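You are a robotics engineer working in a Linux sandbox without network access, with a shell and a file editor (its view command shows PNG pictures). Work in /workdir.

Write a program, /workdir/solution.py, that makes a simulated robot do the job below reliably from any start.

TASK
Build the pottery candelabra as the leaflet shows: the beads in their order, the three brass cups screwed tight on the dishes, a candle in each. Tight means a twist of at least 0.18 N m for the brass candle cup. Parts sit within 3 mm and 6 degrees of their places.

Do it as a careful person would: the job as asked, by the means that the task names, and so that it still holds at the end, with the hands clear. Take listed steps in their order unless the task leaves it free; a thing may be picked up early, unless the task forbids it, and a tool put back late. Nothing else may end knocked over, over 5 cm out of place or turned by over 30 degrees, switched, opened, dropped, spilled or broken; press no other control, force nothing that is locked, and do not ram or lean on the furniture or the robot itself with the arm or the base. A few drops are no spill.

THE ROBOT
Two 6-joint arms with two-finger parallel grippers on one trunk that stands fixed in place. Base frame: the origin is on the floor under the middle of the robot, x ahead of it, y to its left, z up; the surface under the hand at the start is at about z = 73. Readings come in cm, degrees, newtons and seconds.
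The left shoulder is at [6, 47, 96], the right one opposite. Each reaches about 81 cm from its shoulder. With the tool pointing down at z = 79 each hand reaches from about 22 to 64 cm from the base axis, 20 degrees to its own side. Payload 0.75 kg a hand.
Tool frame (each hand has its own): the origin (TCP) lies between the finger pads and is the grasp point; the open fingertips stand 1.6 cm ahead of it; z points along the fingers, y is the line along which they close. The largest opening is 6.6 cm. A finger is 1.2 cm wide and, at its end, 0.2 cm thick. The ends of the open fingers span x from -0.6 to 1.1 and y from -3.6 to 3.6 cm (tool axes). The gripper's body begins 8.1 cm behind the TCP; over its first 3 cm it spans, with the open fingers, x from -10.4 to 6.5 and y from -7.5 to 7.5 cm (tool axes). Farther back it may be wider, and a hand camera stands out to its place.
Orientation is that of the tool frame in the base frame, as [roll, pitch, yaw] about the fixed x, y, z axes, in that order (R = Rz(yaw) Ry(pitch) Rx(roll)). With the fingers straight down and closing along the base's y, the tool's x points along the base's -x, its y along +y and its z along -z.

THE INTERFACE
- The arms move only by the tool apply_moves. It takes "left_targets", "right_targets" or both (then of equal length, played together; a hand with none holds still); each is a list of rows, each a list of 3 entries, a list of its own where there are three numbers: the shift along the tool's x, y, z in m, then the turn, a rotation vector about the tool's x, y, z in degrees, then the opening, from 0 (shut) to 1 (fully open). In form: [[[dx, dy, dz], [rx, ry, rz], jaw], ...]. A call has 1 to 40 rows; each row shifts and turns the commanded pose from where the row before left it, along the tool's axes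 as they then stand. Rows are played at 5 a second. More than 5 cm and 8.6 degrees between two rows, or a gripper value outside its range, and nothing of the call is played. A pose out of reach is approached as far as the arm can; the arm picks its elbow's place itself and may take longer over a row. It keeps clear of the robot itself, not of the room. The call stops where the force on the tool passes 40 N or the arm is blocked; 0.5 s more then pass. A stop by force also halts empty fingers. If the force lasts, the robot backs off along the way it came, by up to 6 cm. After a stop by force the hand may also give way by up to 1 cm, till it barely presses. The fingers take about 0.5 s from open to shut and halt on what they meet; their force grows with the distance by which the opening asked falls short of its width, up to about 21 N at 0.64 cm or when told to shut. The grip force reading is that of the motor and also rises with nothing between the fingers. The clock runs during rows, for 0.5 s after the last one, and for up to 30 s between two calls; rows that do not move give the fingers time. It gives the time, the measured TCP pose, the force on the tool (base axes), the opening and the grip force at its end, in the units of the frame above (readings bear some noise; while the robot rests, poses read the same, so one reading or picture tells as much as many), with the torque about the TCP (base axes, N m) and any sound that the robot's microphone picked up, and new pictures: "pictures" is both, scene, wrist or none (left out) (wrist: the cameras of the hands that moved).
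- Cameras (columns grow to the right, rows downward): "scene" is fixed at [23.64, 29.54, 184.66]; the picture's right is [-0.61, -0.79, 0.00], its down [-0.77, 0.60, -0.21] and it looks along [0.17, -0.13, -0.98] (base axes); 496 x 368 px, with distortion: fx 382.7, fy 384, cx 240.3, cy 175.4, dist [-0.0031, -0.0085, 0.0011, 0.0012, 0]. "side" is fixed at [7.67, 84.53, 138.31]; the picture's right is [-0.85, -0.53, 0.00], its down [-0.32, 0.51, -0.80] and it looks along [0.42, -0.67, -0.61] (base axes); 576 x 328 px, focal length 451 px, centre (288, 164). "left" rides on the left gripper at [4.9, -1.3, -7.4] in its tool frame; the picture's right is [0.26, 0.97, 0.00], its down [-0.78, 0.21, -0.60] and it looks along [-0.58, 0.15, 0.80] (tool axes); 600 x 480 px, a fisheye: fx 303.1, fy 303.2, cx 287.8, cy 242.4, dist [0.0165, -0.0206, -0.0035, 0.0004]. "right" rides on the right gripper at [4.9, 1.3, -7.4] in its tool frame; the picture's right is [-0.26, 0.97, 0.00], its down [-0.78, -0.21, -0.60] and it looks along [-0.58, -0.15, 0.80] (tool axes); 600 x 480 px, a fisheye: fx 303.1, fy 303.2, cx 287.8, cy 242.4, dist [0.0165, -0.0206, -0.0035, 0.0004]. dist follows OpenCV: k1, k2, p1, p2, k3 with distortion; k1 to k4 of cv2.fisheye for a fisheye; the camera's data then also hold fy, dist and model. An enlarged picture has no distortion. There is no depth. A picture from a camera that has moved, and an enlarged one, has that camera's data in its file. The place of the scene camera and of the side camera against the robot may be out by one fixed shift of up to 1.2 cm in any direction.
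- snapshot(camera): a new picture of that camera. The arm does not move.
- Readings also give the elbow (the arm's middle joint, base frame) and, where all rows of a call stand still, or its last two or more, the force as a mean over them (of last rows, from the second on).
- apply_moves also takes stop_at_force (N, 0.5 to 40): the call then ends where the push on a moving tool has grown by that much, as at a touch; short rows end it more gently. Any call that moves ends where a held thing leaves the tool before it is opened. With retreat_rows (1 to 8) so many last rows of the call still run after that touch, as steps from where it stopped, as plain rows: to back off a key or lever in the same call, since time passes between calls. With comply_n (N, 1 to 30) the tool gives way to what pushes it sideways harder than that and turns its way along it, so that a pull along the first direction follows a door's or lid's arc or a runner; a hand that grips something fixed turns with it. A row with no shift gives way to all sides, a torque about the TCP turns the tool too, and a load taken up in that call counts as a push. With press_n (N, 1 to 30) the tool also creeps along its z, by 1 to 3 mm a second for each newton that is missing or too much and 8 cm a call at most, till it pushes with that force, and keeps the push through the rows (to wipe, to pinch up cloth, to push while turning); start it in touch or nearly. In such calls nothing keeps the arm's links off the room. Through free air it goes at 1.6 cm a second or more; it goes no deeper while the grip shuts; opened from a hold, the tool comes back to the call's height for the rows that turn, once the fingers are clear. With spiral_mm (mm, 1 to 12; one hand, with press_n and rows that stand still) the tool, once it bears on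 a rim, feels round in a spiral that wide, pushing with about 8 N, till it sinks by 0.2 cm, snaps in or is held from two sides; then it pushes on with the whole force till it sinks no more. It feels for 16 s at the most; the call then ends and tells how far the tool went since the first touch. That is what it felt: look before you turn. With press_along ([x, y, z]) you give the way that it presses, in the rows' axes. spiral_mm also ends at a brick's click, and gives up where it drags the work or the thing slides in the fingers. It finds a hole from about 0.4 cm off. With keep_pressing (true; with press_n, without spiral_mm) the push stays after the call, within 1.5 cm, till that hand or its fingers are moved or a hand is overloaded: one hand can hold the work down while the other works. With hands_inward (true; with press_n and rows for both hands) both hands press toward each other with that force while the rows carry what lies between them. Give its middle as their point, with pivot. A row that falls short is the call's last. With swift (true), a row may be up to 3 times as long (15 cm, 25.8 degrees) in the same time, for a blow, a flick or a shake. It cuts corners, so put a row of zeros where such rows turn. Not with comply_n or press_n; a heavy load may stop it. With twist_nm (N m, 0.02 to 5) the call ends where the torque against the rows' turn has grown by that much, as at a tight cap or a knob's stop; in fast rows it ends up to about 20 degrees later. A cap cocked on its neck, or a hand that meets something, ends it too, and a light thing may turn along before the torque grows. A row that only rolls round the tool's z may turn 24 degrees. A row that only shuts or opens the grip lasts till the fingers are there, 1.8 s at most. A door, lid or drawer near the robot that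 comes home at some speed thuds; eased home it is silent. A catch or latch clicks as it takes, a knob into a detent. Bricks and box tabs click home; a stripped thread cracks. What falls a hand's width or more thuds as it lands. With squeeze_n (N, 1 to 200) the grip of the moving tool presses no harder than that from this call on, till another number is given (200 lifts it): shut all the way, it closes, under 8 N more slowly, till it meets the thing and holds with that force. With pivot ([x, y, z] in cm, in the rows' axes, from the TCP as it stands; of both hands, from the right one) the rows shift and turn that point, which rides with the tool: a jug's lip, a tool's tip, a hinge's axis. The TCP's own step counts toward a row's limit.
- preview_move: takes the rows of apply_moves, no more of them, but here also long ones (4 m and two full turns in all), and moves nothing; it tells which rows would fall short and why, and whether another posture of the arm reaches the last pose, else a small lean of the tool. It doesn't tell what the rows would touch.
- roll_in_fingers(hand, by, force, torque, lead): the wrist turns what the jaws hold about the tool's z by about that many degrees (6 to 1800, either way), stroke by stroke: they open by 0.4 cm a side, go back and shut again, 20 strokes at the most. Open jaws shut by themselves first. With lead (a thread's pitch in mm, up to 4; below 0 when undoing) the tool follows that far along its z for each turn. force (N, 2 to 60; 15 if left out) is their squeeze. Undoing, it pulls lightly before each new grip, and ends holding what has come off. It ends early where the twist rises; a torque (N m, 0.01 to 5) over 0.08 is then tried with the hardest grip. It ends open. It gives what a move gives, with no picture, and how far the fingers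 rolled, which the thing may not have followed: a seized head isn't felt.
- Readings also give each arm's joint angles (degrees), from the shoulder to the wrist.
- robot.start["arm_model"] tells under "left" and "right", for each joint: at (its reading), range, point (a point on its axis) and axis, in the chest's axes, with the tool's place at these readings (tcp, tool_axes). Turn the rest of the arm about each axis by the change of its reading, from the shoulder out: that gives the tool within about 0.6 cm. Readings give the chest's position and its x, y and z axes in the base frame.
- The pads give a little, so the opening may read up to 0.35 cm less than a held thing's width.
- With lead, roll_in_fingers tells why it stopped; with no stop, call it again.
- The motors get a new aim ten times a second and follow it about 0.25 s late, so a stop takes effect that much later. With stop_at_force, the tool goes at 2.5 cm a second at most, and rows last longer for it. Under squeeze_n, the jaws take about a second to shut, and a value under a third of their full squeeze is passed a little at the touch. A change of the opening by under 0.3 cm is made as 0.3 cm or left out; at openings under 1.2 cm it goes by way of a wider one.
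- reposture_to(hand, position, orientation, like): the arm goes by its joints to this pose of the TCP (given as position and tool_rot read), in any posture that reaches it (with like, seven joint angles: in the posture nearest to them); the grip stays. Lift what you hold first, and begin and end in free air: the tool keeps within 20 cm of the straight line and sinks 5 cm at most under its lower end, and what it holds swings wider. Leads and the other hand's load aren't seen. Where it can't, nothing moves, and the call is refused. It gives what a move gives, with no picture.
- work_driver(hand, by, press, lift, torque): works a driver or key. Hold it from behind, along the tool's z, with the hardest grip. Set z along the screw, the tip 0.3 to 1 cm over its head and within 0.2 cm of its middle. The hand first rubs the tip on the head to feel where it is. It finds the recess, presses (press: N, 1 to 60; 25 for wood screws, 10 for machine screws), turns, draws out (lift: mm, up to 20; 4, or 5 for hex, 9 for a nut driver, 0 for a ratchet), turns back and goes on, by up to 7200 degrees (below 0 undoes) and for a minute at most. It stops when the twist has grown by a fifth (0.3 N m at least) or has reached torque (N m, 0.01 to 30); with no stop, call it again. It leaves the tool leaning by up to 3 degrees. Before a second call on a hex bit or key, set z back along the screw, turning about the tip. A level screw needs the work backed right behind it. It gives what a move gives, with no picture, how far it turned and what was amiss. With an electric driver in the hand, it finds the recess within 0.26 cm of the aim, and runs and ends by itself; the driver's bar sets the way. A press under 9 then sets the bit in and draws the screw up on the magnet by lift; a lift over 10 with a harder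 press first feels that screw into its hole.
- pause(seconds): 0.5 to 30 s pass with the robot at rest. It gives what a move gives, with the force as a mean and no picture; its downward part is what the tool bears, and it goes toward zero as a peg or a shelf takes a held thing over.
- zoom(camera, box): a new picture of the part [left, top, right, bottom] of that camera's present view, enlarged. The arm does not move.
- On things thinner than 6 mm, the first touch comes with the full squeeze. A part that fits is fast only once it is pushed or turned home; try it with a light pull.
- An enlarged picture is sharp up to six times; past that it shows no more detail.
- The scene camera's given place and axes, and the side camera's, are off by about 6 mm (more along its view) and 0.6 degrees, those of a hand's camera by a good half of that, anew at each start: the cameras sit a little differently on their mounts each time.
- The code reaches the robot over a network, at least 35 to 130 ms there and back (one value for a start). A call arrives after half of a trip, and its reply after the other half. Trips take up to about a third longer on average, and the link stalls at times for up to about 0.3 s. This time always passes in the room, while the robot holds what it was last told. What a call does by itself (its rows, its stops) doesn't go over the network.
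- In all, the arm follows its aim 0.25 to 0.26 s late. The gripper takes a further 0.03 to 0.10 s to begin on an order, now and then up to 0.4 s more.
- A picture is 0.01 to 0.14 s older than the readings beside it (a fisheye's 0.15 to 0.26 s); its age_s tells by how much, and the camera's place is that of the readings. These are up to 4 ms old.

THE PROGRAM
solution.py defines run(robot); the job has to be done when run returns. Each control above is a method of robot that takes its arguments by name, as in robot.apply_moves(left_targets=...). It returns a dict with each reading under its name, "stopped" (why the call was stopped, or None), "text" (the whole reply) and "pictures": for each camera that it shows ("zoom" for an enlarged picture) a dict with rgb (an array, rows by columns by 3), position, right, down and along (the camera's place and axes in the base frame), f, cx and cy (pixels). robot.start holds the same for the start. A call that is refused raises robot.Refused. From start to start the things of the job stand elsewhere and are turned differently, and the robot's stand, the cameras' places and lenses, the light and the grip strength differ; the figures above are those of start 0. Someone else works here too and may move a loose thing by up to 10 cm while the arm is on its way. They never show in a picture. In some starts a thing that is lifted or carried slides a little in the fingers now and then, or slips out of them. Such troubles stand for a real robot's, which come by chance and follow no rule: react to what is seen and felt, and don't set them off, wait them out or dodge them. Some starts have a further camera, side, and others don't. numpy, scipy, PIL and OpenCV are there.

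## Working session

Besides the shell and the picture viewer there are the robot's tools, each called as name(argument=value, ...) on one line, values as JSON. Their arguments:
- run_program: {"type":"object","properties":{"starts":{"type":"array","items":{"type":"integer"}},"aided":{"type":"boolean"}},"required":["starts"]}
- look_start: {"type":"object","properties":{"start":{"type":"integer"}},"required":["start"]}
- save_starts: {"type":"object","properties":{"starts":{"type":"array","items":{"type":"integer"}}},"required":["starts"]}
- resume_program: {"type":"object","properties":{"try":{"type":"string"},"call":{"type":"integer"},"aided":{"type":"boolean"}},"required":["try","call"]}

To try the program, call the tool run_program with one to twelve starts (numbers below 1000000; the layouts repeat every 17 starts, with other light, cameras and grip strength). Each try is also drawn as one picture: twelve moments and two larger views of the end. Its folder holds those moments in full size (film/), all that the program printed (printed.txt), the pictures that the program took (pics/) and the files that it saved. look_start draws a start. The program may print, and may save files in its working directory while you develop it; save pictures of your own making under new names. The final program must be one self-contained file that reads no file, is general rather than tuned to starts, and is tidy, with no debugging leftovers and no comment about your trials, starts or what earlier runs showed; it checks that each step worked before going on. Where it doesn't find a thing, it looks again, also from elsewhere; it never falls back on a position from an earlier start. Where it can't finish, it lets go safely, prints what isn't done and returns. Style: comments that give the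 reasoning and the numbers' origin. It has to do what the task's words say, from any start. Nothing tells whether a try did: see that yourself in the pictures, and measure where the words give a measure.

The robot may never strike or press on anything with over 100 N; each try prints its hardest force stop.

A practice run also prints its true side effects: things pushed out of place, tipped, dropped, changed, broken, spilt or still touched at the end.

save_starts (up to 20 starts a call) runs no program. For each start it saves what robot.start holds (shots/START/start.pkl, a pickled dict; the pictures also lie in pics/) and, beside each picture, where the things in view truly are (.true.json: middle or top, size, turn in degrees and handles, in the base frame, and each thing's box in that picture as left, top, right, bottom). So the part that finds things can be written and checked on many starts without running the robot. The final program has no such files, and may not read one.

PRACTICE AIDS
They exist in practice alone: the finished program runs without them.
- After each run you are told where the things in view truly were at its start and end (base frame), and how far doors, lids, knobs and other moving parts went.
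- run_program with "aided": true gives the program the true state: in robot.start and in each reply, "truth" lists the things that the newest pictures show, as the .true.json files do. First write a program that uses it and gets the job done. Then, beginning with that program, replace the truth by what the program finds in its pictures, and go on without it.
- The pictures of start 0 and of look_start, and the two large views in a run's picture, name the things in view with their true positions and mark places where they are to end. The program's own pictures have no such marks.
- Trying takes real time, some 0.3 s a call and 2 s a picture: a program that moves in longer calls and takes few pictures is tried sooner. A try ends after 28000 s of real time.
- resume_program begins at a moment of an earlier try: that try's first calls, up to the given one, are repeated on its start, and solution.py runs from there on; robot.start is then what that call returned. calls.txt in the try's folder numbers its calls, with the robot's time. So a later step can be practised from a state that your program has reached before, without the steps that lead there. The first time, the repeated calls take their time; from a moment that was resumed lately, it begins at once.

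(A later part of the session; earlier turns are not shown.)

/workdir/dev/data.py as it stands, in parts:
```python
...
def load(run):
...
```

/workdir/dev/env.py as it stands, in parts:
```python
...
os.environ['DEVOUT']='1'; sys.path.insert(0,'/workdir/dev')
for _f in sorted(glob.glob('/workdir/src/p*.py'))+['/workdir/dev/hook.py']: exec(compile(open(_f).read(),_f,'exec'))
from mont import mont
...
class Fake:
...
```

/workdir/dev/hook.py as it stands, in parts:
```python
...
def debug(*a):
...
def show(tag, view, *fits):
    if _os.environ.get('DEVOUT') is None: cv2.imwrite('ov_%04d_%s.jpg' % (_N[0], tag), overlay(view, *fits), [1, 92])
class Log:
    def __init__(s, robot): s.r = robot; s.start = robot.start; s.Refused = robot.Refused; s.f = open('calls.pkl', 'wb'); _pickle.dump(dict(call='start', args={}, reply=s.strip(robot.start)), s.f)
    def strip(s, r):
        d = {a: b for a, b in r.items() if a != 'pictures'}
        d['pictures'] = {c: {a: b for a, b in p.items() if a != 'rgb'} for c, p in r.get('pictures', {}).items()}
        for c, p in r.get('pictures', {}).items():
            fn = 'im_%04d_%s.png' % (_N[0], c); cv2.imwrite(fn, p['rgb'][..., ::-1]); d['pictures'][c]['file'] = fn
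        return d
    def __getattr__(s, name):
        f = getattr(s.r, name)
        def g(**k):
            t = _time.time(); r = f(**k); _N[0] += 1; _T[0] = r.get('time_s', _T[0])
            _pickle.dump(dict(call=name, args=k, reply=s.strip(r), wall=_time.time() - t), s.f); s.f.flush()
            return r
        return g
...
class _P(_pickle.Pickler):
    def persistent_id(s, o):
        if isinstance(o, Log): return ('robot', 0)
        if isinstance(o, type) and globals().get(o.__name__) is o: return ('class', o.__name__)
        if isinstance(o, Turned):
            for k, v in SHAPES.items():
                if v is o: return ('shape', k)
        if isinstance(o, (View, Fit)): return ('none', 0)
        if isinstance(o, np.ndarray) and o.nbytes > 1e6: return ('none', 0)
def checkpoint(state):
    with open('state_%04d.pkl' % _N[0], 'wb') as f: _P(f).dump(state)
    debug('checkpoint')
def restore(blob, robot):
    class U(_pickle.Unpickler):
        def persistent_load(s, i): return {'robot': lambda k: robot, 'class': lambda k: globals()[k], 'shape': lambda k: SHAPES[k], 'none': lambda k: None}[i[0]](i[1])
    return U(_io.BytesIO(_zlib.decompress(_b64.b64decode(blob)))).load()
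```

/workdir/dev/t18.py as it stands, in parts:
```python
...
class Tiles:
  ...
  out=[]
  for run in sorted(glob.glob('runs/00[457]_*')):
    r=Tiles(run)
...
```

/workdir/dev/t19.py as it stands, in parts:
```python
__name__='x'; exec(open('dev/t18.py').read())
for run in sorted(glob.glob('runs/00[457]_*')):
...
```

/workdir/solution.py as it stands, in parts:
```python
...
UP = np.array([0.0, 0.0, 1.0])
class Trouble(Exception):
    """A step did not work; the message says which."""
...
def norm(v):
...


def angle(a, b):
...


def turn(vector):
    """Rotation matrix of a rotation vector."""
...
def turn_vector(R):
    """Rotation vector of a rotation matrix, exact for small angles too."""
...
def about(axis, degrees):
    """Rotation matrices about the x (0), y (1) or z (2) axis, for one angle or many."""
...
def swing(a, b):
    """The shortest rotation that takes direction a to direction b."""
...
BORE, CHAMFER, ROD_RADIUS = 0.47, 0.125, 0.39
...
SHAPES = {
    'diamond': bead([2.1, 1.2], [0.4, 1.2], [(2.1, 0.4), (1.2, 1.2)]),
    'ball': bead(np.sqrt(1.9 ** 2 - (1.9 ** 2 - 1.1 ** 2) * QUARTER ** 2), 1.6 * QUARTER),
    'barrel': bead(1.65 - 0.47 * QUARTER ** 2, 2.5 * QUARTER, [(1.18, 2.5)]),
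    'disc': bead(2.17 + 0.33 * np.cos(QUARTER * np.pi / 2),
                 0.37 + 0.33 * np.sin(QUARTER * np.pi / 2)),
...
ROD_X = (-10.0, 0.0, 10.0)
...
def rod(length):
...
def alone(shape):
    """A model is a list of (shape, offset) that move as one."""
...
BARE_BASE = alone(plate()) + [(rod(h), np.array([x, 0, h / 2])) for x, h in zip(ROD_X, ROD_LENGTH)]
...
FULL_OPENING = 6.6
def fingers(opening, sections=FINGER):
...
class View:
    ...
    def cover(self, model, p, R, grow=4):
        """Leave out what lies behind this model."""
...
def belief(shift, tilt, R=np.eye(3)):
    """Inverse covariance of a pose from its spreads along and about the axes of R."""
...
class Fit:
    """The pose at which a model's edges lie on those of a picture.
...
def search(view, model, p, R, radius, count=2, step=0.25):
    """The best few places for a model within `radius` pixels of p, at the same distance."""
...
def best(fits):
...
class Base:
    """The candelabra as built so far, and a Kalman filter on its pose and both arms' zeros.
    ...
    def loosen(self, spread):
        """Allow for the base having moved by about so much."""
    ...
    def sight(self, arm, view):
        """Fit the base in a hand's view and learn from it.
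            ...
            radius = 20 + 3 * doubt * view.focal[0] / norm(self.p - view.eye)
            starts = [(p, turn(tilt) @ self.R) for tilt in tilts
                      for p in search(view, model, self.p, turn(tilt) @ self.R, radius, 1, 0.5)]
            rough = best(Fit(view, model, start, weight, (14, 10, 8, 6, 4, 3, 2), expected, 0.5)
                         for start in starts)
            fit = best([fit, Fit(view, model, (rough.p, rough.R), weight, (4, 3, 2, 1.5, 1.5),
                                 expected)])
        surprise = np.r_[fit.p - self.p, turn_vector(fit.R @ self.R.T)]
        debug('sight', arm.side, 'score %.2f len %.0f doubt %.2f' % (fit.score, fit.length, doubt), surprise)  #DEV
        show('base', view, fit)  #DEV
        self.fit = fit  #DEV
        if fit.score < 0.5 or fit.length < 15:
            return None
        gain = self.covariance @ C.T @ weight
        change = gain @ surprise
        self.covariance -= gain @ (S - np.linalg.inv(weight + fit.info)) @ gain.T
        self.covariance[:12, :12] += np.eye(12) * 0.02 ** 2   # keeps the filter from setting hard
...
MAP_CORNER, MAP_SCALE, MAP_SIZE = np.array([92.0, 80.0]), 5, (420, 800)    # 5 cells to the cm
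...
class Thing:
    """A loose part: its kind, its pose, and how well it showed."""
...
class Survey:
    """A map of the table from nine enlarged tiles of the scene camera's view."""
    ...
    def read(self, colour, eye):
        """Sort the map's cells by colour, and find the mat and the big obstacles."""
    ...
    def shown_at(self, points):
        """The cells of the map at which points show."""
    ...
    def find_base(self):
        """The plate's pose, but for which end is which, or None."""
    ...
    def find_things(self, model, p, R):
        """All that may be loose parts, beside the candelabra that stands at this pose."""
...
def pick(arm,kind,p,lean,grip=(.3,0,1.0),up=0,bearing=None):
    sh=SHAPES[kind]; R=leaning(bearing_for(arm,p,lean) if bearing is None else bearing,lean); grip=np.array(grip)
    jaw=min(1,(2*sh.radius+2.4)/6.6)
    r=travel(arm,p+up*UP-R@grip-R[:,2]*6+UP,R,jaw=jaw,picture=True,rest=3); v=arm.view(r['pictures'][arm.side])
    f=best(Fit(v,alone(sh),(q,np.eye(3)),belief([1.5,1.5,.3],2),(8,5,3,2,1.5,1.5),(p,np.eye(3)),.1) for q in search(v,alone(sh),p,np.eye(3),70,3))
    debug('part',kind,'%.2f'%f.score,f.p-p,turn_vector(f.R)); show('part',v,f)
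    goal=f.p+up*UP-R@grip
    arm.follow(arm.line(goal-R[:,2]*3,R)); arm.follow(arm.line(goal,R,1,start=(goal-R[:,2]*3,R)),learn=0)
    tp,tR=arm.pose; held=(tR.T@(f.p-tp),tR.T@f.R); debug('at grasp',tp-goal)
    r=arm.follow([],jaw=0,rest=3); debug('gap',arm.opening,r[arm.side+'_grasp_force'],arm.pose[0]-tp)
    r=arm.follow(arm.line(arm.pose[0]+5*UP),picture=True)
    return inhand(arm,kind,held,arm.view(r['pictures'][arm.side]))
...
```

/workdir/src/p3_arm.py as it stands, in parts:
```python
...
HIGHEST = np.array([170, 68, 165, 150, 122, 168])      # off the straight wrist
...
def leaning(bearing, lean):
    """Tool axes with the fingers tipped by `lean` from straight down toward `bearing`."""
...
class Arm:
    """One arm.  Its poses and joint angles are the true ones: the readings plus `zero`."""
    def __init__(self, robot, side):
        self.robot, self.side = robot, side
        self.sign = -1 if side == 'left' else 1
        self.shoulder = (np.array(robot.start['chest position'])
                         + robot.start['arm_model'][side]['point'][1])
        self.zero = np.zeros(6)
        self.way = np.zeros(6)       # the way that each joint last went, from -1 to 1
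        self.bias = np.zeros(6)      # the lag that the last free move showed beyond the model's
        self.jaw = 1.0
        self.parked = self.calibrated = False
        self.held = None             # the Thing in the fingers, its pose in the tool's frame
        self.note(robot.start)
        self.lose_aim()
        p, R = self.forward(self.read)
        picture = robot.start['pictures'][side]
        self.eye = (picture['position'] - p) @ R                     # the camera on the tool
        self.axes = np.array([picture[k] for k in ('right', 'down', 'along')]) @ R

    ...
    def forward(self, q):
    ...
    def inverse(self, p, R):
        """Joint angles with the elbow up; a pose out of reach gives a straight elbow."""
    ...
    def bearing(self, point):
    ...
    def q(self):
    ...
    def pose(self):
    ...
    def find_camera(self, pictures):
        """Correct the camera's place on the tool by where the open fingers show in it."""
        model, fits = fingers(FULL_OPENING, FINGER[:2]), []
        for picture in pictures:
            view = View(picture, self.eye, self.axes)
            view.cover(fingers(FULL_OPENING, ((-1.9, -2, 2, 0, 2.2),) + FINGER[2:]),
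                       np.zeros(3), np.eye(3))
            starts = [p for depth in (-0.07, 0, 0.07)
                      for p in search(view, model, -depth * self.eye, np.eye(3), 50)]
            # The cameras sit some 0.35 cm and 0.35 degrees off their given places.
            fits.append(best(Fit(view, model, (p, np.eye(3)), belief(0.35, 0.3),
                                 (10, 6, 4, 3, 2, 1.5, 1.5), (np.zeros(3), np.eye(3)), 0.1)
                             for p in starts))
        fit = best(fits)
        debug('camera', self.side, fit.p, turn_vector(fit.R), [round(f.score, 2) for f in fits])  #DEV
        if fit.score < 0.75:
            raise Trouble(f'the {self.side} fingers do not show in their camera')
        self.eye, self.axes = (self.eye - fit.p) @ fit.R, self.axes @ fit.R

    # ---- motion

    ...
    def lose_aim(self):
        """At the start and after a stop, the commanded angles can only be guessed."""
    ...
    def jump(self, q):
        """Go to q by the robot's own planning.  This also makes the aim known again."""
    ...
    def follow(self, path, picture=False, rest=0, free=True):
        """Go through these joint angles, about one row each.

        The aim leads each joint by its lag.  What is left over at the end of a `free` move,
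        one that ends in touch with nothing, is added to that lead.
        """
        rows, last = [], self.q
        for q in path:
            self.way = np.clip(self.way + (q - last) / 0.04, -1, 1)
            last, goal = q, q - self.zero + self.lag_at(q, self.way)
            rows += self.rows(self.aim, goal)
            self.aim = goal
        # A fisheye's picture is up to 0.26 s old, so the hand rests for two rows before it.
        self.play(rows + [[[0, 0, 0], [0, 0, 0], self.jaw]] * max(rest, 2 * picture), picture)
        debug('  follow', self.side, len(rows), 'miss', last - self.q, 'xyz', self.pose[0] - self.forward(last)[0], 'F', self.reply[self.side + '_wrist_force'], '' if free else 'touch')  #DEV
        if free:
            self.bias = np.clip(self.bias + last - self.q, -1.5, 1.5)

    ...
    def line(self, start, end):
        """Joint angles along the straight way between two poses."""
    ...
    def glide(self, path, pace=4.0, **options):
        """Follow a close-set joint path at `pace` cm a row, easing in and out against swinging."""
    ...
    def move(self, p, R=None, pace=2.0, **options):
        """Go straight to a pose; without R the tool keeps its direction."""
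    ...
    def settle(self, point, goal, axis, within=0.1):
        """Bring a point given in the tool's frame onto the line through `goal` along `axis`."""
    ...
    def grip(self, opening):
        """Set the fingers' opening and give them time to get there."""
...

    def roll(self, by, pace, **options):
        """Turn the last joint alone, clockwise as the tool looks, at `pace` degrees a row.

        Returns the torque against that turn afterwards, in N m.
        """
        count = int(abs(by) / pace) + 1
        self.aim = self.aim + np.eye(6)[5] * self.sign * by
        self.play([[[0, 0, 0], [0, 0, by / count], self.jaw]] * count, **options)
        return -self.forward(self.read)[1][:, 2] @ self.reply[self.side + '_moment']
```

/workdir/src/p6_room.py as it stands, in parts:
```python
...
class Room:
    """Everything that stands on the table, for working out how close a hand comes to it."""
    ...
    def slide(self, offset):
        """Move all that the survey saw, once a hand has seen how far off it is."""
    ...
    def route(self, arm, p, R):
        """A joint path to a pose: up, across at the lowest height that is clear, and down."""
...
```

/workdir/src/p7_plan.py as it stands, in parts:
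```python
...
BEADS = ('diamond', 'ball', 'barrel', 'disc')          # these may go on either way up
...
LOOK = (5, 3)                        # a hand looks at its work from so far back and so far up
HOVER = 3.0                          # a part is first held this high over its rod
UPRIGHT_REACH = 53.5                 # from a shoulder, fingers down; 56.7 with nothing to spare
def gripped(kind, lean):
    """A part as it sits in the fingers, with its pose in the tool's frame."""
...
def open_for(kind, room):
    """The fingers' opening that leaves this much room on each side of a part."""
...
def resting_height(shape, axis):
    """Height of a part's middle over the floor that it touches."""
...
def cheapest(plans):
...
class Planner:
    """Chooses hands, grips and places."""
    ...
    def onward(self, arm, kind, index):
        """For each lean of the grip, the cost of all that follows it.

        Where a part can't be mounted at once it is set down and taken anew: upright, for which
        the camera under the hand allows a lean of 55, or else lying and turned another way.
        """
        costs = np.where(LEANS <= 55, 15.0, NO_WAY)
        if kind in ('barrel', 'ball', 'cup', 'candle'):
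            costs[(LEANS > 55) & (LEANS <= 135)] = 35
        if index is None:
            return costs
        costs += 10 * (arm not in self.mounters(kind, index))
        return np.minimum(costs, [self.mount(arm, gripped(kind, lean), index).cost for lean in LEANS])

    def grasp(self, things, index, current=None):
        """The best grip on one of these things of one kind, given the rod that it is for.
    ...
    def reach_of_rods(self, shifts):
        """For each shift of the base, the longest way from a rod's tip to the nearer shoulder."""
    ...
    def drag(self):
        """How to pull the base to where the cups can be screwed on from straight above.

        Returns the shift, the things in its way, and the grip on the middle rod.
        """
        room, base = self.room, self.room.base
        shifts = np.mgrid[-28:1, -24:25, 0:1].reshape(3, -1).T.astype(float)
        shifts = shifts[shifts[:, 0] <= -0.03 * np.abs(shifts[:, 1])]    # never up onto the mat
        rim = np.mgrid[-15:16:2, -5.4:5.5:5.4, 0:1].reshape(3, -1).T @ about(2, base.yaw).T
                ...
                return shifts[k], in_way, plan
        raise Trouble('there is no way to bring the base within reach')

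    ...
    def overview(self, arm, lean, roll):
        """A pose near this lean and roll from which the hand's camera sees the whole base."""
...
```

```bash
cd /workdir && python - <<'E'
s=open('src/p3_arm.py').read()
s=s.replace("""                self.lose_aim()
                if 'twist_nm'""","""                self.lose_aim()
                if 'left the tool' in reply['stopped']:
                    self.held = None
                if 'twist_nm'""")
s=s.replace('''    def roll(self, by, pace, **options):''','''    def release(self, opening):
        """Let go, taking the strain off the joints so that the hand doesn't spring away."""
        self.way = np.zeros(6)
        self.follow([self.q], free=False)
        self.held = None
        self.grip(opening)

    def roll(self, by, pace, **options):''')
open('src/p3_arm.py','w').write(s)
E
cat > src/p8_job.py <<'E'
# -------------------------------------------------------------------------------------- the job

# The leaflet's steps 2 to 7: what goes on the first outer rod, the middle one and the other.
LEAFLET = (('diamond', 'ball', 'diamond'), ('ball', 'disc', 'ball'), ('disc', 'barrel', 'disc'),
           ('dish',) * 3, ('cup',) * 3, ('candle',) * 3)
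# Leans and rolls from which an arm first sights the base; together they move every joint.
CALIBRATION = ((0, 0), (5, 70), (30, 20), (5, -70), (20, -20))
# The tilts of its axis at which a part may come to rest, on the flat or on the mat's edge.
TILTS = {'diamond': (0, 25, 50, 90), 'ball': (0, 25, 55, 90), 'barrel': (0, 90), 'disc': (0, 22),
         'dish': (0, 22, 180), 'cup': (0, 90, 180), 'candle': (0, 90)}
STROKE = 140                         # the last joint turns a cup from minus to plus this angle
TIGHT = 0.18                         # N m, as the task asks


class Job:
    def __init__(self, robot):
        self.robot = robot
        self.arms = [Arm(robot, side) for side in ('left', 'right')]
        self.plan = Planner(self.arms)
        self.base = self.room = None
        self.offset = np.zeros(3)    # where the hands find the base, less where the survey does
        self.surveyed = None         # the base's place in the survey, until a hand has seen it
        self.unsure = True           # whether the table has to be surveyed before going on

    # ---- getting about

    def bring(self, arm, p, R, picture=True):
        arm.parked = False
        arm.glide(self.room.route(arm, p, R), picture=picture)

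    def bring_to_look(self, plan):
        self.bring(plan.arm, plan.p - LOOK[0] * plan.R[:, 2] + LOOK[1] * UP, plan.R)

    def withdraw(self, arm, picture=False):
        """Draw the open fingers off a part, first along themselves."""
        p, R = arm.pose
        near, far = (p - 2.5 * R[:, 2], R), (p - LOOK[0] * R[:, 2] + LOOK[1] * UP, R)
        arm.glide(np.vstack([arm.line(arm.pose, near), arm.line(near, far)]), 1.5, picture=picture)

    def park(self, arm):
        """Fold an arm back over the robot's stand, clear of the work and of the scene camera."""
        if not arm.parked:
            p = np.array([11.0, -20.0 * arm.sign, 103.0])
            R = leaning(arm.bearing(p), 0)
            if self.room:
                self.bring(arm, p, R, picture=False)
            arm.jump(arm.inverse(p, R))
            arm.parked = True

    def use(self, arm):
        """Make ready to work with this arm.  Tells whether it had to look at the base first."""
        self.park(self.arms[1 - self.arms.index(arm)])
        views = CALIBRATION[:self.surveyed is not None] if arm.calibrated else CALIBRATION
        for lean, roll in views:
            plan = self.plan.overview(arm, lean, roll)
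            if plan.cost < NO_WAY:
                arm.jaw = 1.0
                self.bring(arm, plan.p, plan.R)
                picture = arm.picture()
                if not arm.camera_known:
                    arm.find_camera([picture, self.robot.start['pictures'][arm.side]])
                self.base.sight(arm, arm.view(picture))
        if self.surveyed is not None:
            self.offset, self.surveyed = self.base.p - self.surveyed, None
            self.room.slide(self.offset - self.room.shift)
            debug('offset', self.offset, 'base', self.base.p, turn_vector(self.base.R))  #DEV
        arm.calibrated = True
        return bool(views)

    # ---- looking

    def survey(self):
        """Find the base and the loose parts from overhead."""
        for arm in self.arms:
            self.park(arm)
        survey = Survey(self.robot)
        found = survey.find_base()
        if not found:
            raise Trouble('the base does not show')
        (p, R), base = found, self.base
        if base is None:
            base = self.base = Base(self.arms, p, R)
        else:
            R = R @ about(2, 180 * (R[:, 0] @ base.R[:, 0] < 0))
            if norm((p + self.offset - base.p)[:2]) > 1.5 or angle(R[:, 0], base.R[:, 0]) > 6:
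                base.p, base.R = p + self.offset, R
            base.loosen([1.0, 1.0, 0.5, 3.0, 3.0, 3.0])
        self.room = self.plan.room = Room(survey, survey.find_things(base.model(), p, R), base)
        self.room.slide(self.offset)
        self.surveyed, self.unsure = p, False
        debug('survey', p, ['%s %.0f %.0f %.2f%s' % (t.kind, *t.p[:2], t.score, 'L' * int(t.R[2, 2] < .5)) for t in self.room.things])  #DEV
        show_survey(survey, self.room)  #DEV

    def locate(self, thing, view):
        """Find a loose part near its surveyed place, in whichever way it rests."""
        model, floor, fits = alone(thing.shape), self.room.floor(thing.p), []
        for tilt in TILTS[thing.kind]:
            span = 180 if tilt == 90 and thing.kind in BEADS else 360
            for yaw in range(0, span, 30 if tilt == 90 else 60) if tilt % 180 else (0,):
                R = about(2, yaw) @ about(1, tilt)
                p = np.r_[thing.p[:2], floor + resting_height(thing.shape, R[:, 2])]
                weight = belief([2, 2, 0.5], 12 if tilt else 4)
                for place in search(view, model, p, R, 80):
                    ray = place - view.eye
                    place = view.eye + ray * np.clip((p - view.eye)[2] / ray[2], 0.8, 1.2)
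                    fits.append(Fit(view, model, (place, R), weight, (8, 5, 3, 2, 1.5, 1.5), (p, R)))
                    fits[-1].score *= (1 - 0.05 * (tilt > 0)) * min(fits[-1].length / 8, 1)
        fit = best(fits)
        debug('locate', thing.kind, '%.2f' % fit.score, 'len %.0f' % fit.length, fit.p, fit.p - thing.p, 'axis', fit.R[:, 2], np.sort([f.score for f in fits])[::-1][:6])  #DEV
        show('locate', view, fit)  #DEV
        if fit.score < 0.5:
            raise Trouble(f'the {thing.kind} is not where it was seen')
        if norm((fit.p - thing.p)[:2]) < 2.2:              # farther off, it has been moved
            self.room.slide(fit.p - thing.p)
        thing.p, thing.R, thing.score = fit.p, fit.R, 1.0

    def look_in_hand(self, arm):
        """See how the held part sits in the fingers.  Returns the view, with the part masked."""
        held, (p, R), view = arm.held, arm.pose, arm.view()
        if arm.opening < 2 * held.shape.radius - 0.8:
            arm.held = None
            raise Trouble(f'the {held.kind} has slipped out')
        # The fingers centre it between them, but it may slide on the pads and swing about them.
        model, (p0, R0) = alone(held.shape), (p + R @ (held.p * [1, 0, 1]), R @ held.R)
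        weight, reaches = belief([0.4, 0.05, 0.4], [4, 8, 4], R), (10, 8, 5, 3, 2, 1.5, 1.5)
        fit = Fit(view, model, (p0, R0), weight, reaches, step=0.1)
        if fit.score < 0.7:
            tilts = [turn(R @ tilt) @ R0 for tilt in ((0, 0, 0), (0, 14, 0), (0, -14, 0), (0, 30, 0),
                                                      (0, -30, 0), (10, 0, 0), (-10, 0, 0))]
            other = best(Fit(view, model, (place, tilted), weight, reaches[1:], (p0, tilted), 0.1)
                         for tilted in tilts for place in search(view, model, p0, tilted, 40))
            fit = other if other.score > fit.score + 0.04 else fit
        debug('in hand', held.kind, '%.2f' % fit.score, R.T @ (fit.p - p), R.T @ (fit.p - p0), 'turn', turn_vector(swing(held.R[:, 2], R.T @ fit.R[:, 2])), 'gap', arm.opening)  #DEV
        show('hand', view, fit)  #DEV
        if fit.score < 0.4:
            raise Trouble(f'the {held.kind} does not show in the fingers')
        held.p, held.R = R.T @ (fit.p - p), R.T @ fit.R
        view.cover(model, fit.p, fit.R)
        return view

    def look_at_top(self, arm, index):
        """Fit the top part of a stack.  Returns the fit, its height over its seat, and the axis."""
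        base, view = self.base, arm.view()
        kind = base.stacks[index][-1]
        model, seat = alone(SHAPES[kind]), [ROD_X[index], 0, base.seat(index, kind, -1)]
        clear = view.mask.copy()
        view.cover(model, base.p + base.R @ seat, base.R, grow=10)
        p, R = base.sight(arm, view)
        view.mask, p, axis = clear, p + R @ seat, R[:, 2]
        fit = best(Fit(view, model, (p + up * axis, R), belief([0.08, 0.08, 0.5], 3, R),
                       (6, 4, 3, 2, 1.5, 1.5), (p, R), 0.1) for up in (0, 0.45, 1.0))
        debug('top', kind, '%.2f' % fit.score, 'len %.0f' % fit.length, R.T @ (fit.p - p), 'tilt %.1f' % angle(fit.R[:, 2], axis))  #DEV
        show('top', view, fit)  #DEV
        return fit, (fit.p - p) @ axis, axis

    # ---- handling

    def close_on(self, arm, width, name):
        arm.grip(0)
        debug('gap', arm.opening, arm.reply[arm.side + '_grasp_force'])  #DEV
        if not -0.6 < arm.opening - width < 0.3:           # the pads give by up to 0.35 cm
            arm.grip(width + 1.5)
            raise Trouble(f'the fingers did not get hold of the {name}')

    def fetch(self, things, index):
        """Pick up the handiest of these things, and return the arm that holds it."""
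        looked = None
        for _ in range(6):
            plan = self.plan.grasp(things, index, looked)
            if plan.cost >= NO_WAY:
                raise Trouble('no hand can get at one' if things else 'there is none to be seen')
            arm, thing = plan.arm, plan.thing
            debug('grasp', arm.side, thing.kind, thing.p, 'cost %.1f' % plan.cost, 'lean %.0f' % angle(plan.held.R[:, 2], -UP), arm.inverse(plan.p, plan.R))  #DEV
            if looked and looked.arm is arm and norm(turn_vector(plan.R @ looked.R.T)) < 25:
                break
            if not self.use(arm):
                arm.jaw = 1.0
                self.bring_to_look(plan)
                self.plan.failures.append(thing.p)
                self.locate(thing, arm.view())
                self.plan.failures.pop()
                looked, things = plan, [thing]
        self.plan.failures.append(thing.p)
        # A second look from just short of the grip takes out the arm's error at this posture.
        arm.jaw = open_for(thing.kind, 1.0) / FULL_OPENING
        arm.move(plan.p - 2.5 * plan.R[:, 2], plan.R, picture=True)
        view = arm.view()
        fit = Fit(view, alone(thing.shape), (thing.p, thing.R), belief(0.3, 3), step=0.1)
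        debug('near %.2f' % fit.score, fit.p - thing.p)  #DEV
        show('near', view, fit)  #DEV
        if fit.score < 0.45:
            raise Trouble(f'the {thing.kind} is no longer where it was')
        thing.p, thing.R = fit.p, fit.R
        arm.settle(plan.held.p * [1, 1, 0] + 3.5 * UP, thing.p, arm.pose[1][:, 2], 0.15)
        arm.move(thing.p - arm.pose[1] @ plan.held.p, pace=1, free=False)
        p, R = arm.pose
        debug('at grasp', R.T @ (thing.p - p) - plan.held.p)  #DEV
        self.close_on(arm, 2 * thing.shape.radius, thing.kind)
        self.room.things.remove(thing)
        upside_down = plan.held.R[:, 2] @ R.T @ thing.R[:, 2] < 0
        arm.held = Thing(thing.kind, R.T @ (thing.p - p),
                         R.T @ thing.R @ about(0, 180 * upside_down), 1.0)
        arm.move(p + 4 * UP, picture=True)
        self.look_in_hand(arm)
        self.plan.failures.pop()
        return arm

    def set_down(self, arm, index=None, shift=None):
        """Put the held part on a free spot."""
        plan, held = self.plan.set_down(arm, index, shift), arm.held
        if plan.cost >= NO_WAY:
            raise Trouble(f'there is no place to put the {held.kind} down')
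        point, axis = plan.p + plan.R @ held.p, plan.R @ held.R[:, 2]
        debug('set down', arm.side, held.kind, point, axis, 'cost %.1f' % plan.cost)  #DEV
        self.bring(arm, plan.p + 3 * UP, plan.R)
        self.look_in_hand(arm)
        R = swing(plan.R @ held.R[:, 2], axis) @ plan.R
        # The floor's height is known to some 0.3 cm; the soft joints take up the excess.
        arm.move(point - R @ held.p - 0.3 * UP, R, pace=0.6, free=False)
        p, R = arm.pose
        arm.release(open_for(held.kind, 0.8))
        self.room.things.append(Thing(held.kind, p + R @ held.p, R @ held.R, 1.0))
        self.withdraw(arm)

    def drag(self, plan, shift):
        """Pull the base along the table by its middle rod: it is too heavy to lift."""
        arm, base = plan.arm, self.base
        arm.jaw = 3.0 / FULL_OPENING
        self.bring_to_look(plan)
        p, _ = base.sight(arm, arm.view())
        goal = plan.p + p - base.p
        arm.move(goal - 2.5 * plan.R[:, 2], plan.R)
        arm.move(goal, plan.R, pace=1, free=False)
        self.close_on(arm, 2 * ROD_RADIUS, 'middle rod')
        # The hand sinks with the plate as that comes off the mat.
        under = base.p + np.mgrid[-13:14:2, -4:5, 0:1].reshape(3, -1).T @ about(2, base.yaw).T
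        way = np.outer(np.linspace(0, 1, 30), shift)
        way[:, 2] = self.room.floor(under + way[:, None]).mean(1) - self.room.floor(under).mean()
        p, R = arm.pose
        self.unsure = True
        arm.glide(arm.inverse(p + way, np.broadcast_to(R, (30, 3, 3))), 0.8, free=False)
        base.p = base.p + arm.pose[0] - p
        arm.release(3.0)
        self.withdraw(arm)

    def mount(self, plan, index):
        """Put the held part on its rod, or a candle into its cup, and let go of it."""
        arm, base, held = plan.arm, self.base, plan.arm.held
        kind, half = held.kind, held.shape.half
        mouth = np.array([ROD_X[index], 0, base.mouth(index, kind)])
        start = self.wound_back(arm, plan.p, plan.R) if kind == 'cup' else plan.R
        seen = base.p, base.R

        def pose_at(height):
            """The tool's pose that has the part's foot this high over the mouth."""
            R = swing(start @ held.R[:, 2], seen[1][:, 2]) @ start
            return seen[0] + seen[1] @ (mouth + (height + half) * UP) - R @ held.p, R

        def foot():
            p, R = arm.pose
            return seen[1].T @ (p + R @ (held.p - half * held.R[:, 2]) - seen[0]) - mouth

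        # A cup goes only 0.4 cm over the tip before its thread bears.
        depth = 0.4 if kind == 'cup' else 0.65
        self.bring(arm, *pose_at(HOVER))
        try:
            for attempt in range(3):
                for height in (1.2, 0.35):
                    seen = base.sight(arm, self.look_in_hand(arm))
                    arm.move(*pose_at(height), pace=1, picture=height > 1)
                axis = seen[1][:, 2]
                arm.settle(held.p - half * held.R[:, 2], seen[0] + seen[1] @ mouth, axis)
                debug('above', foot())  #DEV
                arm.move(arm.pose[0] - (foot()[2] + 0.65) * axis, pace=0.35, free=False)
                debug('entered', foot())  #DEV
                base.loosen([0.3, 0.3, 0.03, 0.2, 0.2, 1.5])
                if foot()[2] < -0.57 * depth:
                    break
                arm.move(*pose_at(HOVER), pace=1, picture=True)
            else:
                raise Trouble(f'the {kind} does not go on')
            seated = base.seat(index, kind) - half - mouth[2]
            if kind == 'cup':
                self.stroke(arm)
                return
            arm.move(*pose_at(seated + (-0.4 if kind == 'candle' else 0.2)), pace=0.8, free=False)
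            debug('down', foot(), '%.2f' % seated)  #DEV
            arm.release(open_for(kind, 0.6))
            self.withdraw(arm, picture=True)
        finally:
            if arm.held is None:     # one that has slipped out may be in its place all the same
                base.stacks[index].append(kind)

    # ---- the cups

    @staticmethod
    def wound_back(arm, p, R):
        """The tool's axes with the last joint turned back to the beginning of a stroke."""
        return arm.forward(np.r_[arm.inverse(p, R)[:5], -STROKE * arm.sign])[1]

    def stroke(self, arm):
        """Turn the held cup on by one stroke and let go.  Returns the twist that it reached."""
        twist = arm.roll(STROKE - arm.sign * arm.q[5], 12, twist_nm=0.12)
        debug('stroke', twist, 'q6 %.1f' % (arm.sign * arm.q[5]), arm.pose[0], arm.reply[arm.side + '_wrist_force'], arm.opening)  #DEV
        if arm.reply['stopped'] or twist > 0.13:
            for _ in range(12):
                if arm.sign * arm.q[5] > HIGHEST[5] - 6:
                    break
                twist = arm.roll(3, 4)
                debug('  step', twist, 'q6 %.1f' % (arm.sign * arm.q[5]), arm.pose[0], arm.reply[arm.side + '_wrist_force'], arm.opening)  #DEV
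                if twist > TIGHT + 0.12:
                    break
        arm.release(open_for('cup', 0.45))
        return twist

    def tighten(self, index):
        """Screw down the cup that sits on a rod, stroke by stroke, until it is tight."""
        base, held = self.base, gripped('cup', 0)
        stack = base.stacks[index]
        stack.pop()
        plans = [self.plan.mount(arm, held, index) for arm in self.arms]
        stack.append('cup')
        plan = min(plans, key=lambda plan: plan.cost + 100 * plan.arm.parked)
        arm = plan.arm
        if plan.cost >= NO_WAY:
            raise Trouble('no hand can get at the cup from above')
        if norm(arm.pose[0] - plan.p) > 2:
            self.use(arm)
            arm.jaw = open_for('cup', 1.0) / FULL_OPENING
            p = base.p + base.R @ [ROD_X[index], 0, base.seat(index, 'cup', -1) + 5]
            self.bring(arm, p, self.wound_back(arm, p, plan.R), picture=False)
        for _ in range(10):
            arm.roll(-STROKE - arm.sign * arm.q[5], 24)
            arm.follow([], picture=True, free=False)
            fit, high, axis = self.look_at_top(arm, index)
            if fit.score < 0.45:
                return False
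            R = swing(arm.pose[1][:, 2], -axis) @ arm.pose[1]
            arm.move(fit.p - R @ held.p, R, pace=0.8)
            arm.settle(held.p, fit.p, axis, 0.07)
            self.close_on(arm, 2 * held.shape.radius, 'cup')
            arm.move(arm.pose[0] - 0.1 * axis, pace=1, free=False)
            twist = self.stroke(arm)
            base.loosen([0.1, 0.1, 0.02, 0.1, 0.1, 2.0])
            if twist > TIGHT + 0.08:
                self.withdraw(arm, picture=True)
                return True
        raise Trouble('the cup does not come tight')

    # ---- the steps; each tells whether it is done, and is repeated until it is

    def place_base(self):
        """Bring the base to where it stands firm and every rod can be reached from above."""
        if self.surveyed is not None:
            self.use(min(self.arms, key=lambda arm: norm(arm.shoulder - self.base.p)))
        if self.dragged and self.plan.reach_of_rods(np.zeros((1, 3))) < UPRIGHT_REACH + 1.5:
            return True
        shift, in_way, plan = self.plan.drag()
        debug('drag', shift, [t.kind for t in in_way], plan.arm.side, 'cost %.1f' % plan.cost)  #DEV
        if norm(shift) < 2:
            return True
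        if in_way:
            self.set_down(self.fetch(in_way[:1], None), shift=shift)
        elif not self.use(plan.arm):
            self.drag(plan, shift)
            self.dragged = True
        return False

    def add(self, index, level):
        """Do one of the leaflet's steps on one rod."""
        kind, stack = LEAFLET[level][index], self.base.stacks[index]
        if len(stack) == level:
            arm = self.fetch([thing for thing in self.room.things if thing.kind == kind], index)
            plan = self.plan.mount(arm, arm.held, index)
            debug('mount cost %.1f' % plan.cost, 'lean %.0f' % angle(arm.held.R[:, 2], -UP), arm.inverse(plan.p, plan.R))  #DEV
            if plan.cost >= NO_WAY:
                self.set_down(arm, index)
                return False
            self.mount(plan, index)
        if kind == 'cup' and not self.tighten(index) or not self.sits(index):
            stack.pop()
            raise Trouble(f'the {kind} is not on its rod')
        return True

    def sits(self, index):
        """Whether the top part of a stack is really there, looking from several sides if need be."""
        base = self.base
        kind = base.stacks[index][-1]
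        arms = [arm for arm in self.arms if not arm.parked]
        for attempt in range(4):
            if attempt or not arms:
                point = base.p + base.R @ [ROD_X[index], 0, base.seat(index, kind, -1)]
                plan = self.plan.viewpoint(point, attempt)
                self.use(plan.arm)
                self.bring(plan.arm, plan.p, plan.R)
                arms = [plan.arm]
            fit, high, _ = self.look_at_top(arms[0], index)
            if fit.score > 0.5:
                if abs(high) > 0.3:
                    print(f'The {kind} on rod {index + 1} seems to sit {high:.1f} cm high.')
                return True
        return False

    def recover(self):
        """After trouble: put down what is held, get the hands clear and look at the table anew."""
        for arm in self.arms:
            if arm.held:
                arm.grip(0)
            if arm.held and arm.opening > 2 * arm.held.shape.radius - 0.8:
                self.set_down(arm)
            elif not arm.parked and arm.jaw < 0.1:
                arm.release(max(arm.opening + 1, 3))
        self.survey()

    def insist(self, task, step, *arguments):
        """Repeat a step until it is done, recovering from trouble in between."""
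        debug('=====', task)  #DEV
        self.plan.variety, self.plan.failures, reason = 0.0, [], 'it takes too many moves'
        for _ in range(12):
            try:
                if self.unsure:
                    self.recover()
                if step(*arguments):
                    return
            except (Trouble, self.robot.Refused) as trouble:
                debug('TROUBLE', trouble)  #DEV
                self.unsure, reason = True, trouble
                self.plan.variety += 1.5
        raise Trouble(f'could not {task}: {reason}')

    def finish(self):
        """Let go safely and take the hands away."""
        for arm in self.arms:
            for _ in range(3):
                try:
                    if arm.held:
                        self.set_down(arm)
                    if arm.jaw < 0.1:
                        arm.release(arm.opening + 1.5)
                    self.park(arm)
                except (Trouble, self.robot.Refused) as trouble:
                    print(f'The {arm.side} hand was held up: {trouble}.')


def run(robot):
    robot = Log(robot)  #DEV
    job = Job(robot)
    job.dragged = False
    try:
        job.insist('bring the base within reach', job.place_base)
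        for level, kinds in enumerate(LEAFLET):
            for index in (0, 2, 1):
                job.insist(f'put a {kinds[index]} on rod {index + 1}', job.add, index, level)
                checkpoint(job)  #DEV
        print('The candelabra is built.')
    except Trouble as trouble:
        print(f'Not finished: {trouble}.  The steps after that are not done either.')
    job.finish()
E
python - <<'E'
s=open('/workdir/src/p3_arm.py').read()
s=s.replace("self.parked = self.calibrated = False","self.parked = self.calibrated = self.camera_known = False")
s=s.replace("""        self.eye, self.axes = (self.eye - fit.p) @ fit.R, self.axes @ fit.R
""","""        self.eye, self.axes = (self.eye - fit.p) @ fit.R, self.axes @ fit.R
        self.camera_known = True
""")
open('/workdir/src/p3_arm.py','w').write(s)
s=open('/workdir/src/p7_plan.py').read()
s=s.rstrip()+'''

    def viewpoint(self, point, turn_away):
        """A pose from which a hand's camera sees a point from 16 cm, from a side that varies."""
        ahead = Thing('ball', np.array([0.3, 0, 8.0]), leaning(0, 30).T, 1.0)

        def side(arm):
            wanted = about(2, arm.bearing(point) + (0, 50, -50, 20)[turn_away % 4])[:, 0]
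            return lambda p, R: 3 * arm.parked - 10 * R[:, :, 2] @ wanted
        return cheapest(self.pose(arm, ahead, point, UP, FULL_OPENING, [(0, 0)], extra=side(arm))
                        for arm in self.arms)


'''
open('/workdir/src/p7_plan.py','w').write(s)
s=open('/workdir/dev/hook.py').read()
s=s.replace("class Log:","""def show_survey(S, room):
    if _os.environ.get('DEVOUT') is not None: return
    im = S.colour[..., ::-1].astype(np.uint8).copy()
    for m, c in ((S.mat, (255, 255, 0)), (S.cloth, (0, 255, 255)), (S.leaflet, (255, 0, 255))): cv2.drawContours(im, cv2.findContours(m, cv2.RETR_LIST, cv2.CHAIN_APPROX_NONE)[0], -1, c, 1)
    for t in room.things:
        r, c = S.shown_at(t.p - room.shift).astype(int); cv2.putText(im, '%s %.2f' % (t.kind[:4], t.score), (int(c) - 20, int(r) - 12), 0, .4, (255, 255, 255), 1, cv2.LINE_AA); cv2.circle(im, (int(c), int(r)), 2, (0, 255, 0), -1)
    cv2.imwrite('ov_%04d_survey.jpg' % _N[0], im, [1, 92])
class Log:""")
s=s.replace("""        if isinstance(o, np.ndarray) and o.nbytes > 1e6: return ('none', 0)
""","""        if isinstance(o, np.ndarray) and o.nbytes > 1e6: return ('maps', np.packbits(o < 0))
""")
s=s.replace("'none': lambda k: None}","'none': lambda k: None, 'maps': _maps}")
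s=s.replace("def checkpoint(state):","""def _maps(k):
    class S: pass
    S.mat, S.cloth, S.leaflet = np.moveaxis(np.unpackbits(k).reshape(MAP_SIZE + (3,)), -1, 0)
    return Room(S, [], None).maps
def checkpoint(state):""")
open('/workdir/dev/hook.py','w').write(s)
E
cat > dev/mk.sh <<'E'
#!/bin/bash
# mk.sh [experiment.py [state.pkl]]
cd /workdir
cat src/p*.py dev/hook.py > solution.py
[ -n "$2" ] && python -c "import sys,zlib,base64;print('STATE=%r'%base64.b64encode(zlib.compress(open('$2','rb').read())))" >> solution.py
[ -n "$1" ] && cat $1 >> solution.py
python -m py_compile solution.py
E
cat > dev/t20.py <<'E'
# planner dry run on surveyed layouts
__name__='x'
exec(open('dev/t18.py').read())
import pickle
def dry(run):
    s=int(run.split('start')[1]); r=Tiles(run)
    if not r.t: return
    fn='dev/sv_%d.pkl'%s
    if not os.path.exists(fn):
        S=Survey(r); B=S.find_base(); th=S.find_things(BARE_BASE,*B)
        pickle.dump((S.mat,S.cloth,S.leaflet,B,[(t.kind,t.p,t.R,t.score) for t in th]),open(fn,'wb'))
    class S: pass
    S.mat,S.cloth,S.leaflet,B,th=pickle.load(open(fn,'rb')); th=[Thing(*t) for t in th]
    robot=Fake(pickle.load(open('shots/0/start.pkl','rb'))); arms=[Arm(robot,h) for h in ('left','right')]
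    base=Base(arms,*B); P=Planner(arms); room=P.room=Room(S,th,base); out=[]
    def go(arm,p,R): arm.read=arm.inverse(p,R); arm.parked=False; arms[1-arms.index(arm)].parked=True
    def fetch(things,index):
        pl=P.grasp(things,index)
        if pl.cost>=NO_WAY: raise Trouble('no grasp')
        go(pl.arm,pl.p,pl.R); pl.arm.held=pl.held; room.things.remove(pl.thing); out.append('%s:%s(%.0f,%.0f)L%.0f c%.0f'%(pl.arm.side[0],pl.thing.kind,*pl.thing.p[:2],angle(pl.held.R[:,2],-UP),pl.cost)); return pl.arm
    def down(arm,index=None,shift=None):
        pl=P.set_down(arm,index,shift)
        if pl.cost>=NO_WAY: raise Trouble('no spot')
        h=arm.held; room.things.append(Thing(h.kind,pl.p+pl.R@h.p,pl.R@h.R,1)); arm.held=None; out.append('-> (%.0f,%.0f)%s c%.0f'%(*room.things[-1].p[:2],'L'*int(room.things[-1].R[2,2]<.5),pl.cost))
    t0=time.time()
    try:
        for k in range(8):
            shift,way,pl=P.drag(); out.append('drag %s+%s yaw %.0f %s c%.0f'%(base.p[:2],shift[:2],base.yaw,pl.arm.side,pl.cost))
            if not way: break
            down(fetch(way[:1],None),shift=shift)
        base.p=base.p+shift; base.p[2]=room.floor(base.p)+1.83
        for kinds in LEAFLET:
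            out.append('\n  ')
            for i in (0,2,1):
                for k in range(6):
                    arm=fetch([t for t in room.things if t.kind==kinds[i]],i); pl=P.mount(arm,arm.held,i)
                    if pl.cost<NO_WAY: base.stacks[i].append(kinds[i]); arm.held=None; out.append('m%.0f |'%pl.cost); break
                    down(arm,i)
                else: raise Trouble('loops')
    except Trouble as e: out.append('TROUBLE %s'%e)
    print(s,'%.0fs'%(time.time()-t0),' '.join(out))
for run in sorted(glob.glob('runs/00[457]_*')): dry(run)
E
python dev/t20.py
```

```text
[0 0s] base in map 0.88 51
17 6s drag [36.7  5.9]+[-4.  1.] yaw 51 right c1 
   r:diamond(58,-35)L25 c2 m2 | l:diamond(48,30)L20 c4 m2 | l:ball(33,43)L30 c3 m2 | 
   r:ball(33,-24)L20 c2 m1 | l:ball(69,20)L35 c4 m1 | l:disc(24,-13)L20 c1 m0 | 
   l:disc(51,42)L20 c1 m0 | r:disc(60,-9)L40 c4 m1 | l:barrel(48,50)L20 c2 m0 | 
   l:dish(69,49)L25 c1 m1 | r:dish(61,-23)L40 c3 m1 | r:dish(51,-17)L25 c1 m0 | 
   r:cup(46,-38)L0 c6 m6 | l:cup(70,37)L25 c16 -> (54,42) c1 l:cup(54,42)L0 c6 m6 | r:cup(60,-15)L20 c26 -> (24,15) c4 l:cup(24,15)L0 c7 m6 | 
   l:candle(60,14)L30 c0 m0 | l:candle(59,22)L30 c0 m0 | l:candle(60,33)L25 c0 m0 |
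[0 0s] base in map 0.80 117
22 4s drag [41.1 14.3]+[-10.   2.] yaw 117 right c2 
   r:diamond(56,-12)L30 c2 m1 | l:diamond(42,35)L0 c6 m4 | l:ball(68,25)L30 c2 m2 | 
   r:ball(48,-14)L25 c2 m0 | l:ball(30,53)L10 c3 m1 | l:disc(75,43)L40 c2 m1 | 
   r:disc(58,-21)L25 c2 m0 | l:disc(66,8)L45 c5 m1 | l:barrel(40,46)L75 c1 m1 | 
   l:dish(37,-6)L25 c1 m1 | l:dish(61,51)L15 c2 m1 | r:dish(64,-11)L40 c2 m0 | 
   l:cup(67,42)L15 c16 -> (54,39) c1 l:cup(54,39)L0 c6 m6 | r:cup(35,-28)L0 c26 -> (24,0) c2 l:cup(24,0)L0 c7 m6 | r:cup(65,-22)L25 c26 -> (24,0) c3 l:cup(24,0)L0 c7 m6 | 
   l:candle(58,23)L25 c0 m0 | l:candle(55,49)L20 c0 m0 | l:candle(70,16)L45 c1 m1 |
[0 0s] base in map 0.85 81
26 6s drag [35.14  7.08]+[-5.  0.] yaw 81 right c1 
   r:diamond(43,-12)L20 c2 m2 | l:diamond(43,30)L15 c4 m2 | l:ball(53,20)L30 c2 m2 | 
   l:ball(36,32)L20 c1 m1 | r:ball(41,-19)L35 c9 m7 | l:disc(59,6)L30 c2 m1 | 
   l:disc(61,48)L25 c1 m0 | r:disc(39,-28)L35 c8 m1 | l:barrel(46,38)L15 c2 m1 | 
   l:dish(70,43)L30 c1 m0 | r:dish(60,-39)L40 c3 m1 | r:dish(51,-27)L20 c1 m0 | 
   r:cup(48,-39)L0 c6 m6 | l:cup(68,34)L20 c16 -> (54,33) c1 l:cup(54,33)L0 c6 m6 | r:cup(35,-41)L0 c26 -> (42,-3) c16 l:cup(42,-3)L15 c16 -> (45,18) c1 l:cup(45,18)L0 c6 m6 | 
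   l:candle(64,17)L30 c0 m0 | l:candle(59,20)L25 c0 m0 | l:candle(53,43)L20 c0 m0 |
[0 0s] base in map 0.83 138
29 6s drag [42.71  3.89]+[-9. 12.] yaw 138 right c1 
   l:diamond(57,23)L25 c2 m2 | r:diamond(51,-15)L45 c6 m4 | r:ball(37,-29)L40 c2 m1 | 
   l:ball(40,41)L15 c2 m1 | l:ball(70,18)L45 c4 m1 | l:disc(62,32)L20 c1 m1 | 
   r:disc(52,-35)L30 c3 m0 | r:disc(63,-3)L45 c4 m1 | l:barrel(43,30)L20 c2 m0 | 
   l:dish(61,43)L25 c1 m1 | r:dish(38,-16)L50 c3 m1 | r:dish(61,-37)L35 c4 m0 | 
   l:cup(76,28)L50 c19 -> (54,33) c2 l:cup(54,33)L0 c6 m6 | r:cup(56,-14)L10 c26 -> (27,3) c2 l:cup(27,3)L0 c7 m6 | r:cup(68,-39)L70 c47 -> (27,3)L c29 r:cup(27,3)L55 c26 -> (27,3) c2 l:cup(27,3)L0 c7 m6 | 
   l:candle(65,18)L30 c0 m0 | l:candle(77,34)L45 c2 m1 | TROUBLE no grasp
[0 0s] base in map 0.85 144
30 4s drag [45.77  2.9 ]+[-11.  -8.] yaw 144 right c1 
   r:diamond(50,-21)L25 c2 m2 | l:diamond(45,23)L20 c3 m2 | l:ball(68,17)L40 c1 m1 | 
   r:ball(31,-25)L20 c2 m1 | l:ball(30,26)L20 c2 m1 | l:disc(58,25)L25 c1 m0 | 
   r:disc(49,-38)L15 c3 m1 | r:disc(67,-14)L30 c23 m0 | l:barrel(43,31)L20 c2 m0 | 
   l:dish(52,37)L35 c2 m1 | r:dish(52,-29)L20 c2 m1 | r:dish(52,-46)L25 c1 m0 | 
   r:cup(42,-27)L0 c6 m6 | r:cup(58,-35)L0 c6 m6 | l:cup(62,43)L5 c26 -> (24,-9) c11 r:cup(24,-9)L0 c7 m6 | 
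   r:candle(59,-14)L30 c0 m0 | l:candle(70,33)L30 c1 m0 | l:candle(67,8)L45 c1 m0 |
[0 0s] base in map 0.83 90
32 4s drag [51.35 -4.46]+[ -6. -19.] yaw 90 right c1 
   r:diamond(63,-51)L20 c2 m2 | r:diamond(39,1)L25 c2 m2 | r:ball(67,-13)L40 c2 m2 | 
   r:ball(57,-61)L20 c2 m1 | l:ball(48,16)L45 c3 m1 | r:disc(62,-23)L20 c2 m0 | 
   r:disc(32,-50)L20 c2 m0 | l:disc(68,26)L45 c3 m0 | l:barrel(44,28)L0 c25 -> (27,-3) c2 r:barrel(27,-3)L20 c1 m0 | 
   r:dish(54,-39)L20 c2 m1 | r:dish(25,-34)L25 c2 m1 | l:dish(58,18)L10 c26 -> (33,-6) c2 r:dish(33,-6)L20 c2 m0 | 
   r:cup(45,-50)L0 c6 m6 | r:cup(63,-44)L0 c6 m6 | l:cup(66,13)L40 c26 -> (33,-6) c3 r:cup(33,-6)L0 c7 m6 | 
   r:candle(70,-22)L35 c1 m0 | l:candle(52,30)L50 c2 m0 | r:candle(65,-2)L55 c5 m1 |
[0 0s] base in map 0.84 84
1 6s drag [48.15  2.5 ]+[-19.   1.] yaw 84 left c1 
   l:diamond(44,22)L20 c3 m2 | r:diamond(56,-40)L25 c4 m2 | r:ball(43,-18)L35 c2 m1 | 
   l:ball(62,10)L35 c2 m1 | l:ball(42,53)L15 c1 m1 | l:disc(51,33)L20 c1 m0 | 
   r:disc(60,-30)L25 c2 m0 | r:disc(66,-13)L40 c2 m1 | l:barrel(45,28)L15 c2 m1 | 
   l:dish(70,28)L35 c2 m1 | r:dish(52,-28)L25 c2 m1 | r:dish(26,-18)L20 c2 m0 | 
   r:cup(32,-34)L0 c6 m6 | l:cup(58,35)L0 c7 m6 | r:cup(29,-41)L0 c9 m7 | 
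   r:candle(59,-2)L35 c1 m0 | l:candle(67,36)L25 c1 m0 | l:candle(61,5)L40 c0 m0 |
[0 0s] base in map 0.74 0
14 5s drag [41.   15.47]+[-2.  3.] yaw 0 left c2 
   r:diamond(29,2)L40 c2 m1 | r:diamond(59,-12)L25 c26 -> (30,3) c2 l:diamond(30,3)L20 c3 m2 | l:ball(65,13)L35 c2 m1 | 
   l:ball(30,-12)L25 c1 m1 | l:ball(32,40)L25 c2 m0 | l:disc(64,50)L20 c1 m0 | 
   l:disc(59,3)L40 c2 m1 | r:disc(40,-22)L0 c27 -> (27,3) c2 l:disc(27,3)L20 c2 m0 | l:barrel(43,43)L20 c1 m0 | 
   l:dish(54,48)L20 c1 m1 | r:dish(61,-23)L15 c27 -> (27,3) c3 l:dish(27,3)L20 c2 m1 | r:dish(50,-31)L50 c4 m0 | 
   l:cup(58,40)L55 c17 -> (54,39) c2 l:cup(54,39)L0 c6 m6 | l:cup(49,-8)L40 c16 -> (30,3) c2 l:cup(30,3)L0 c6 m6 | r:cup(58,-38)L0 c26 -> (27,3) c3 l:cup(27,3)L0 c7 m6 | 
   l:candle(67,38)L25 c0 m0 | r:candle(54,-11)L10 c26 -> (30,3) c2 l:candle(30,3)L20 c1 m0 | TROUBLE no grasp
[0 0s] base in map 0.88 96
16 5s drag [42.93  2.85]+[-12.   0.] yaw 96 right c1 
   r:diamond(28,-28)L20 c3 m2 | l:diamond(39,21)L30 c5 m2 | l:ball(62,12)L35 c1 m1 | 
   l:ball(48,37)L15 c1 m1 | r:ball(34,-19)L25 c3 m1 | l:disc(54,26)L20 c2 m0 | 
   r:disc(27,-37)L20 c3 m0 | r:disc(57,2)L40 c3 m1 | l:barrel(42,39)L20 c2 m0 | 
   l:dish(56,43)L25 c2 m1 | r:dish(59,-29)L25 c2 m1 | r:dish(43,-34)L20 c1 m0 | 
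   r:cup(43,-28)L0 c6 m6 | l:cup(64,39)L0 c8 m6 | r:cup(42,-22)L0 c9 m8 | 
   r:candle(51,-18)L25 c0 m0 | l:candle(54,9)L25 c1 m0 | l:candle(54,37)L20 c0 m0 |
```

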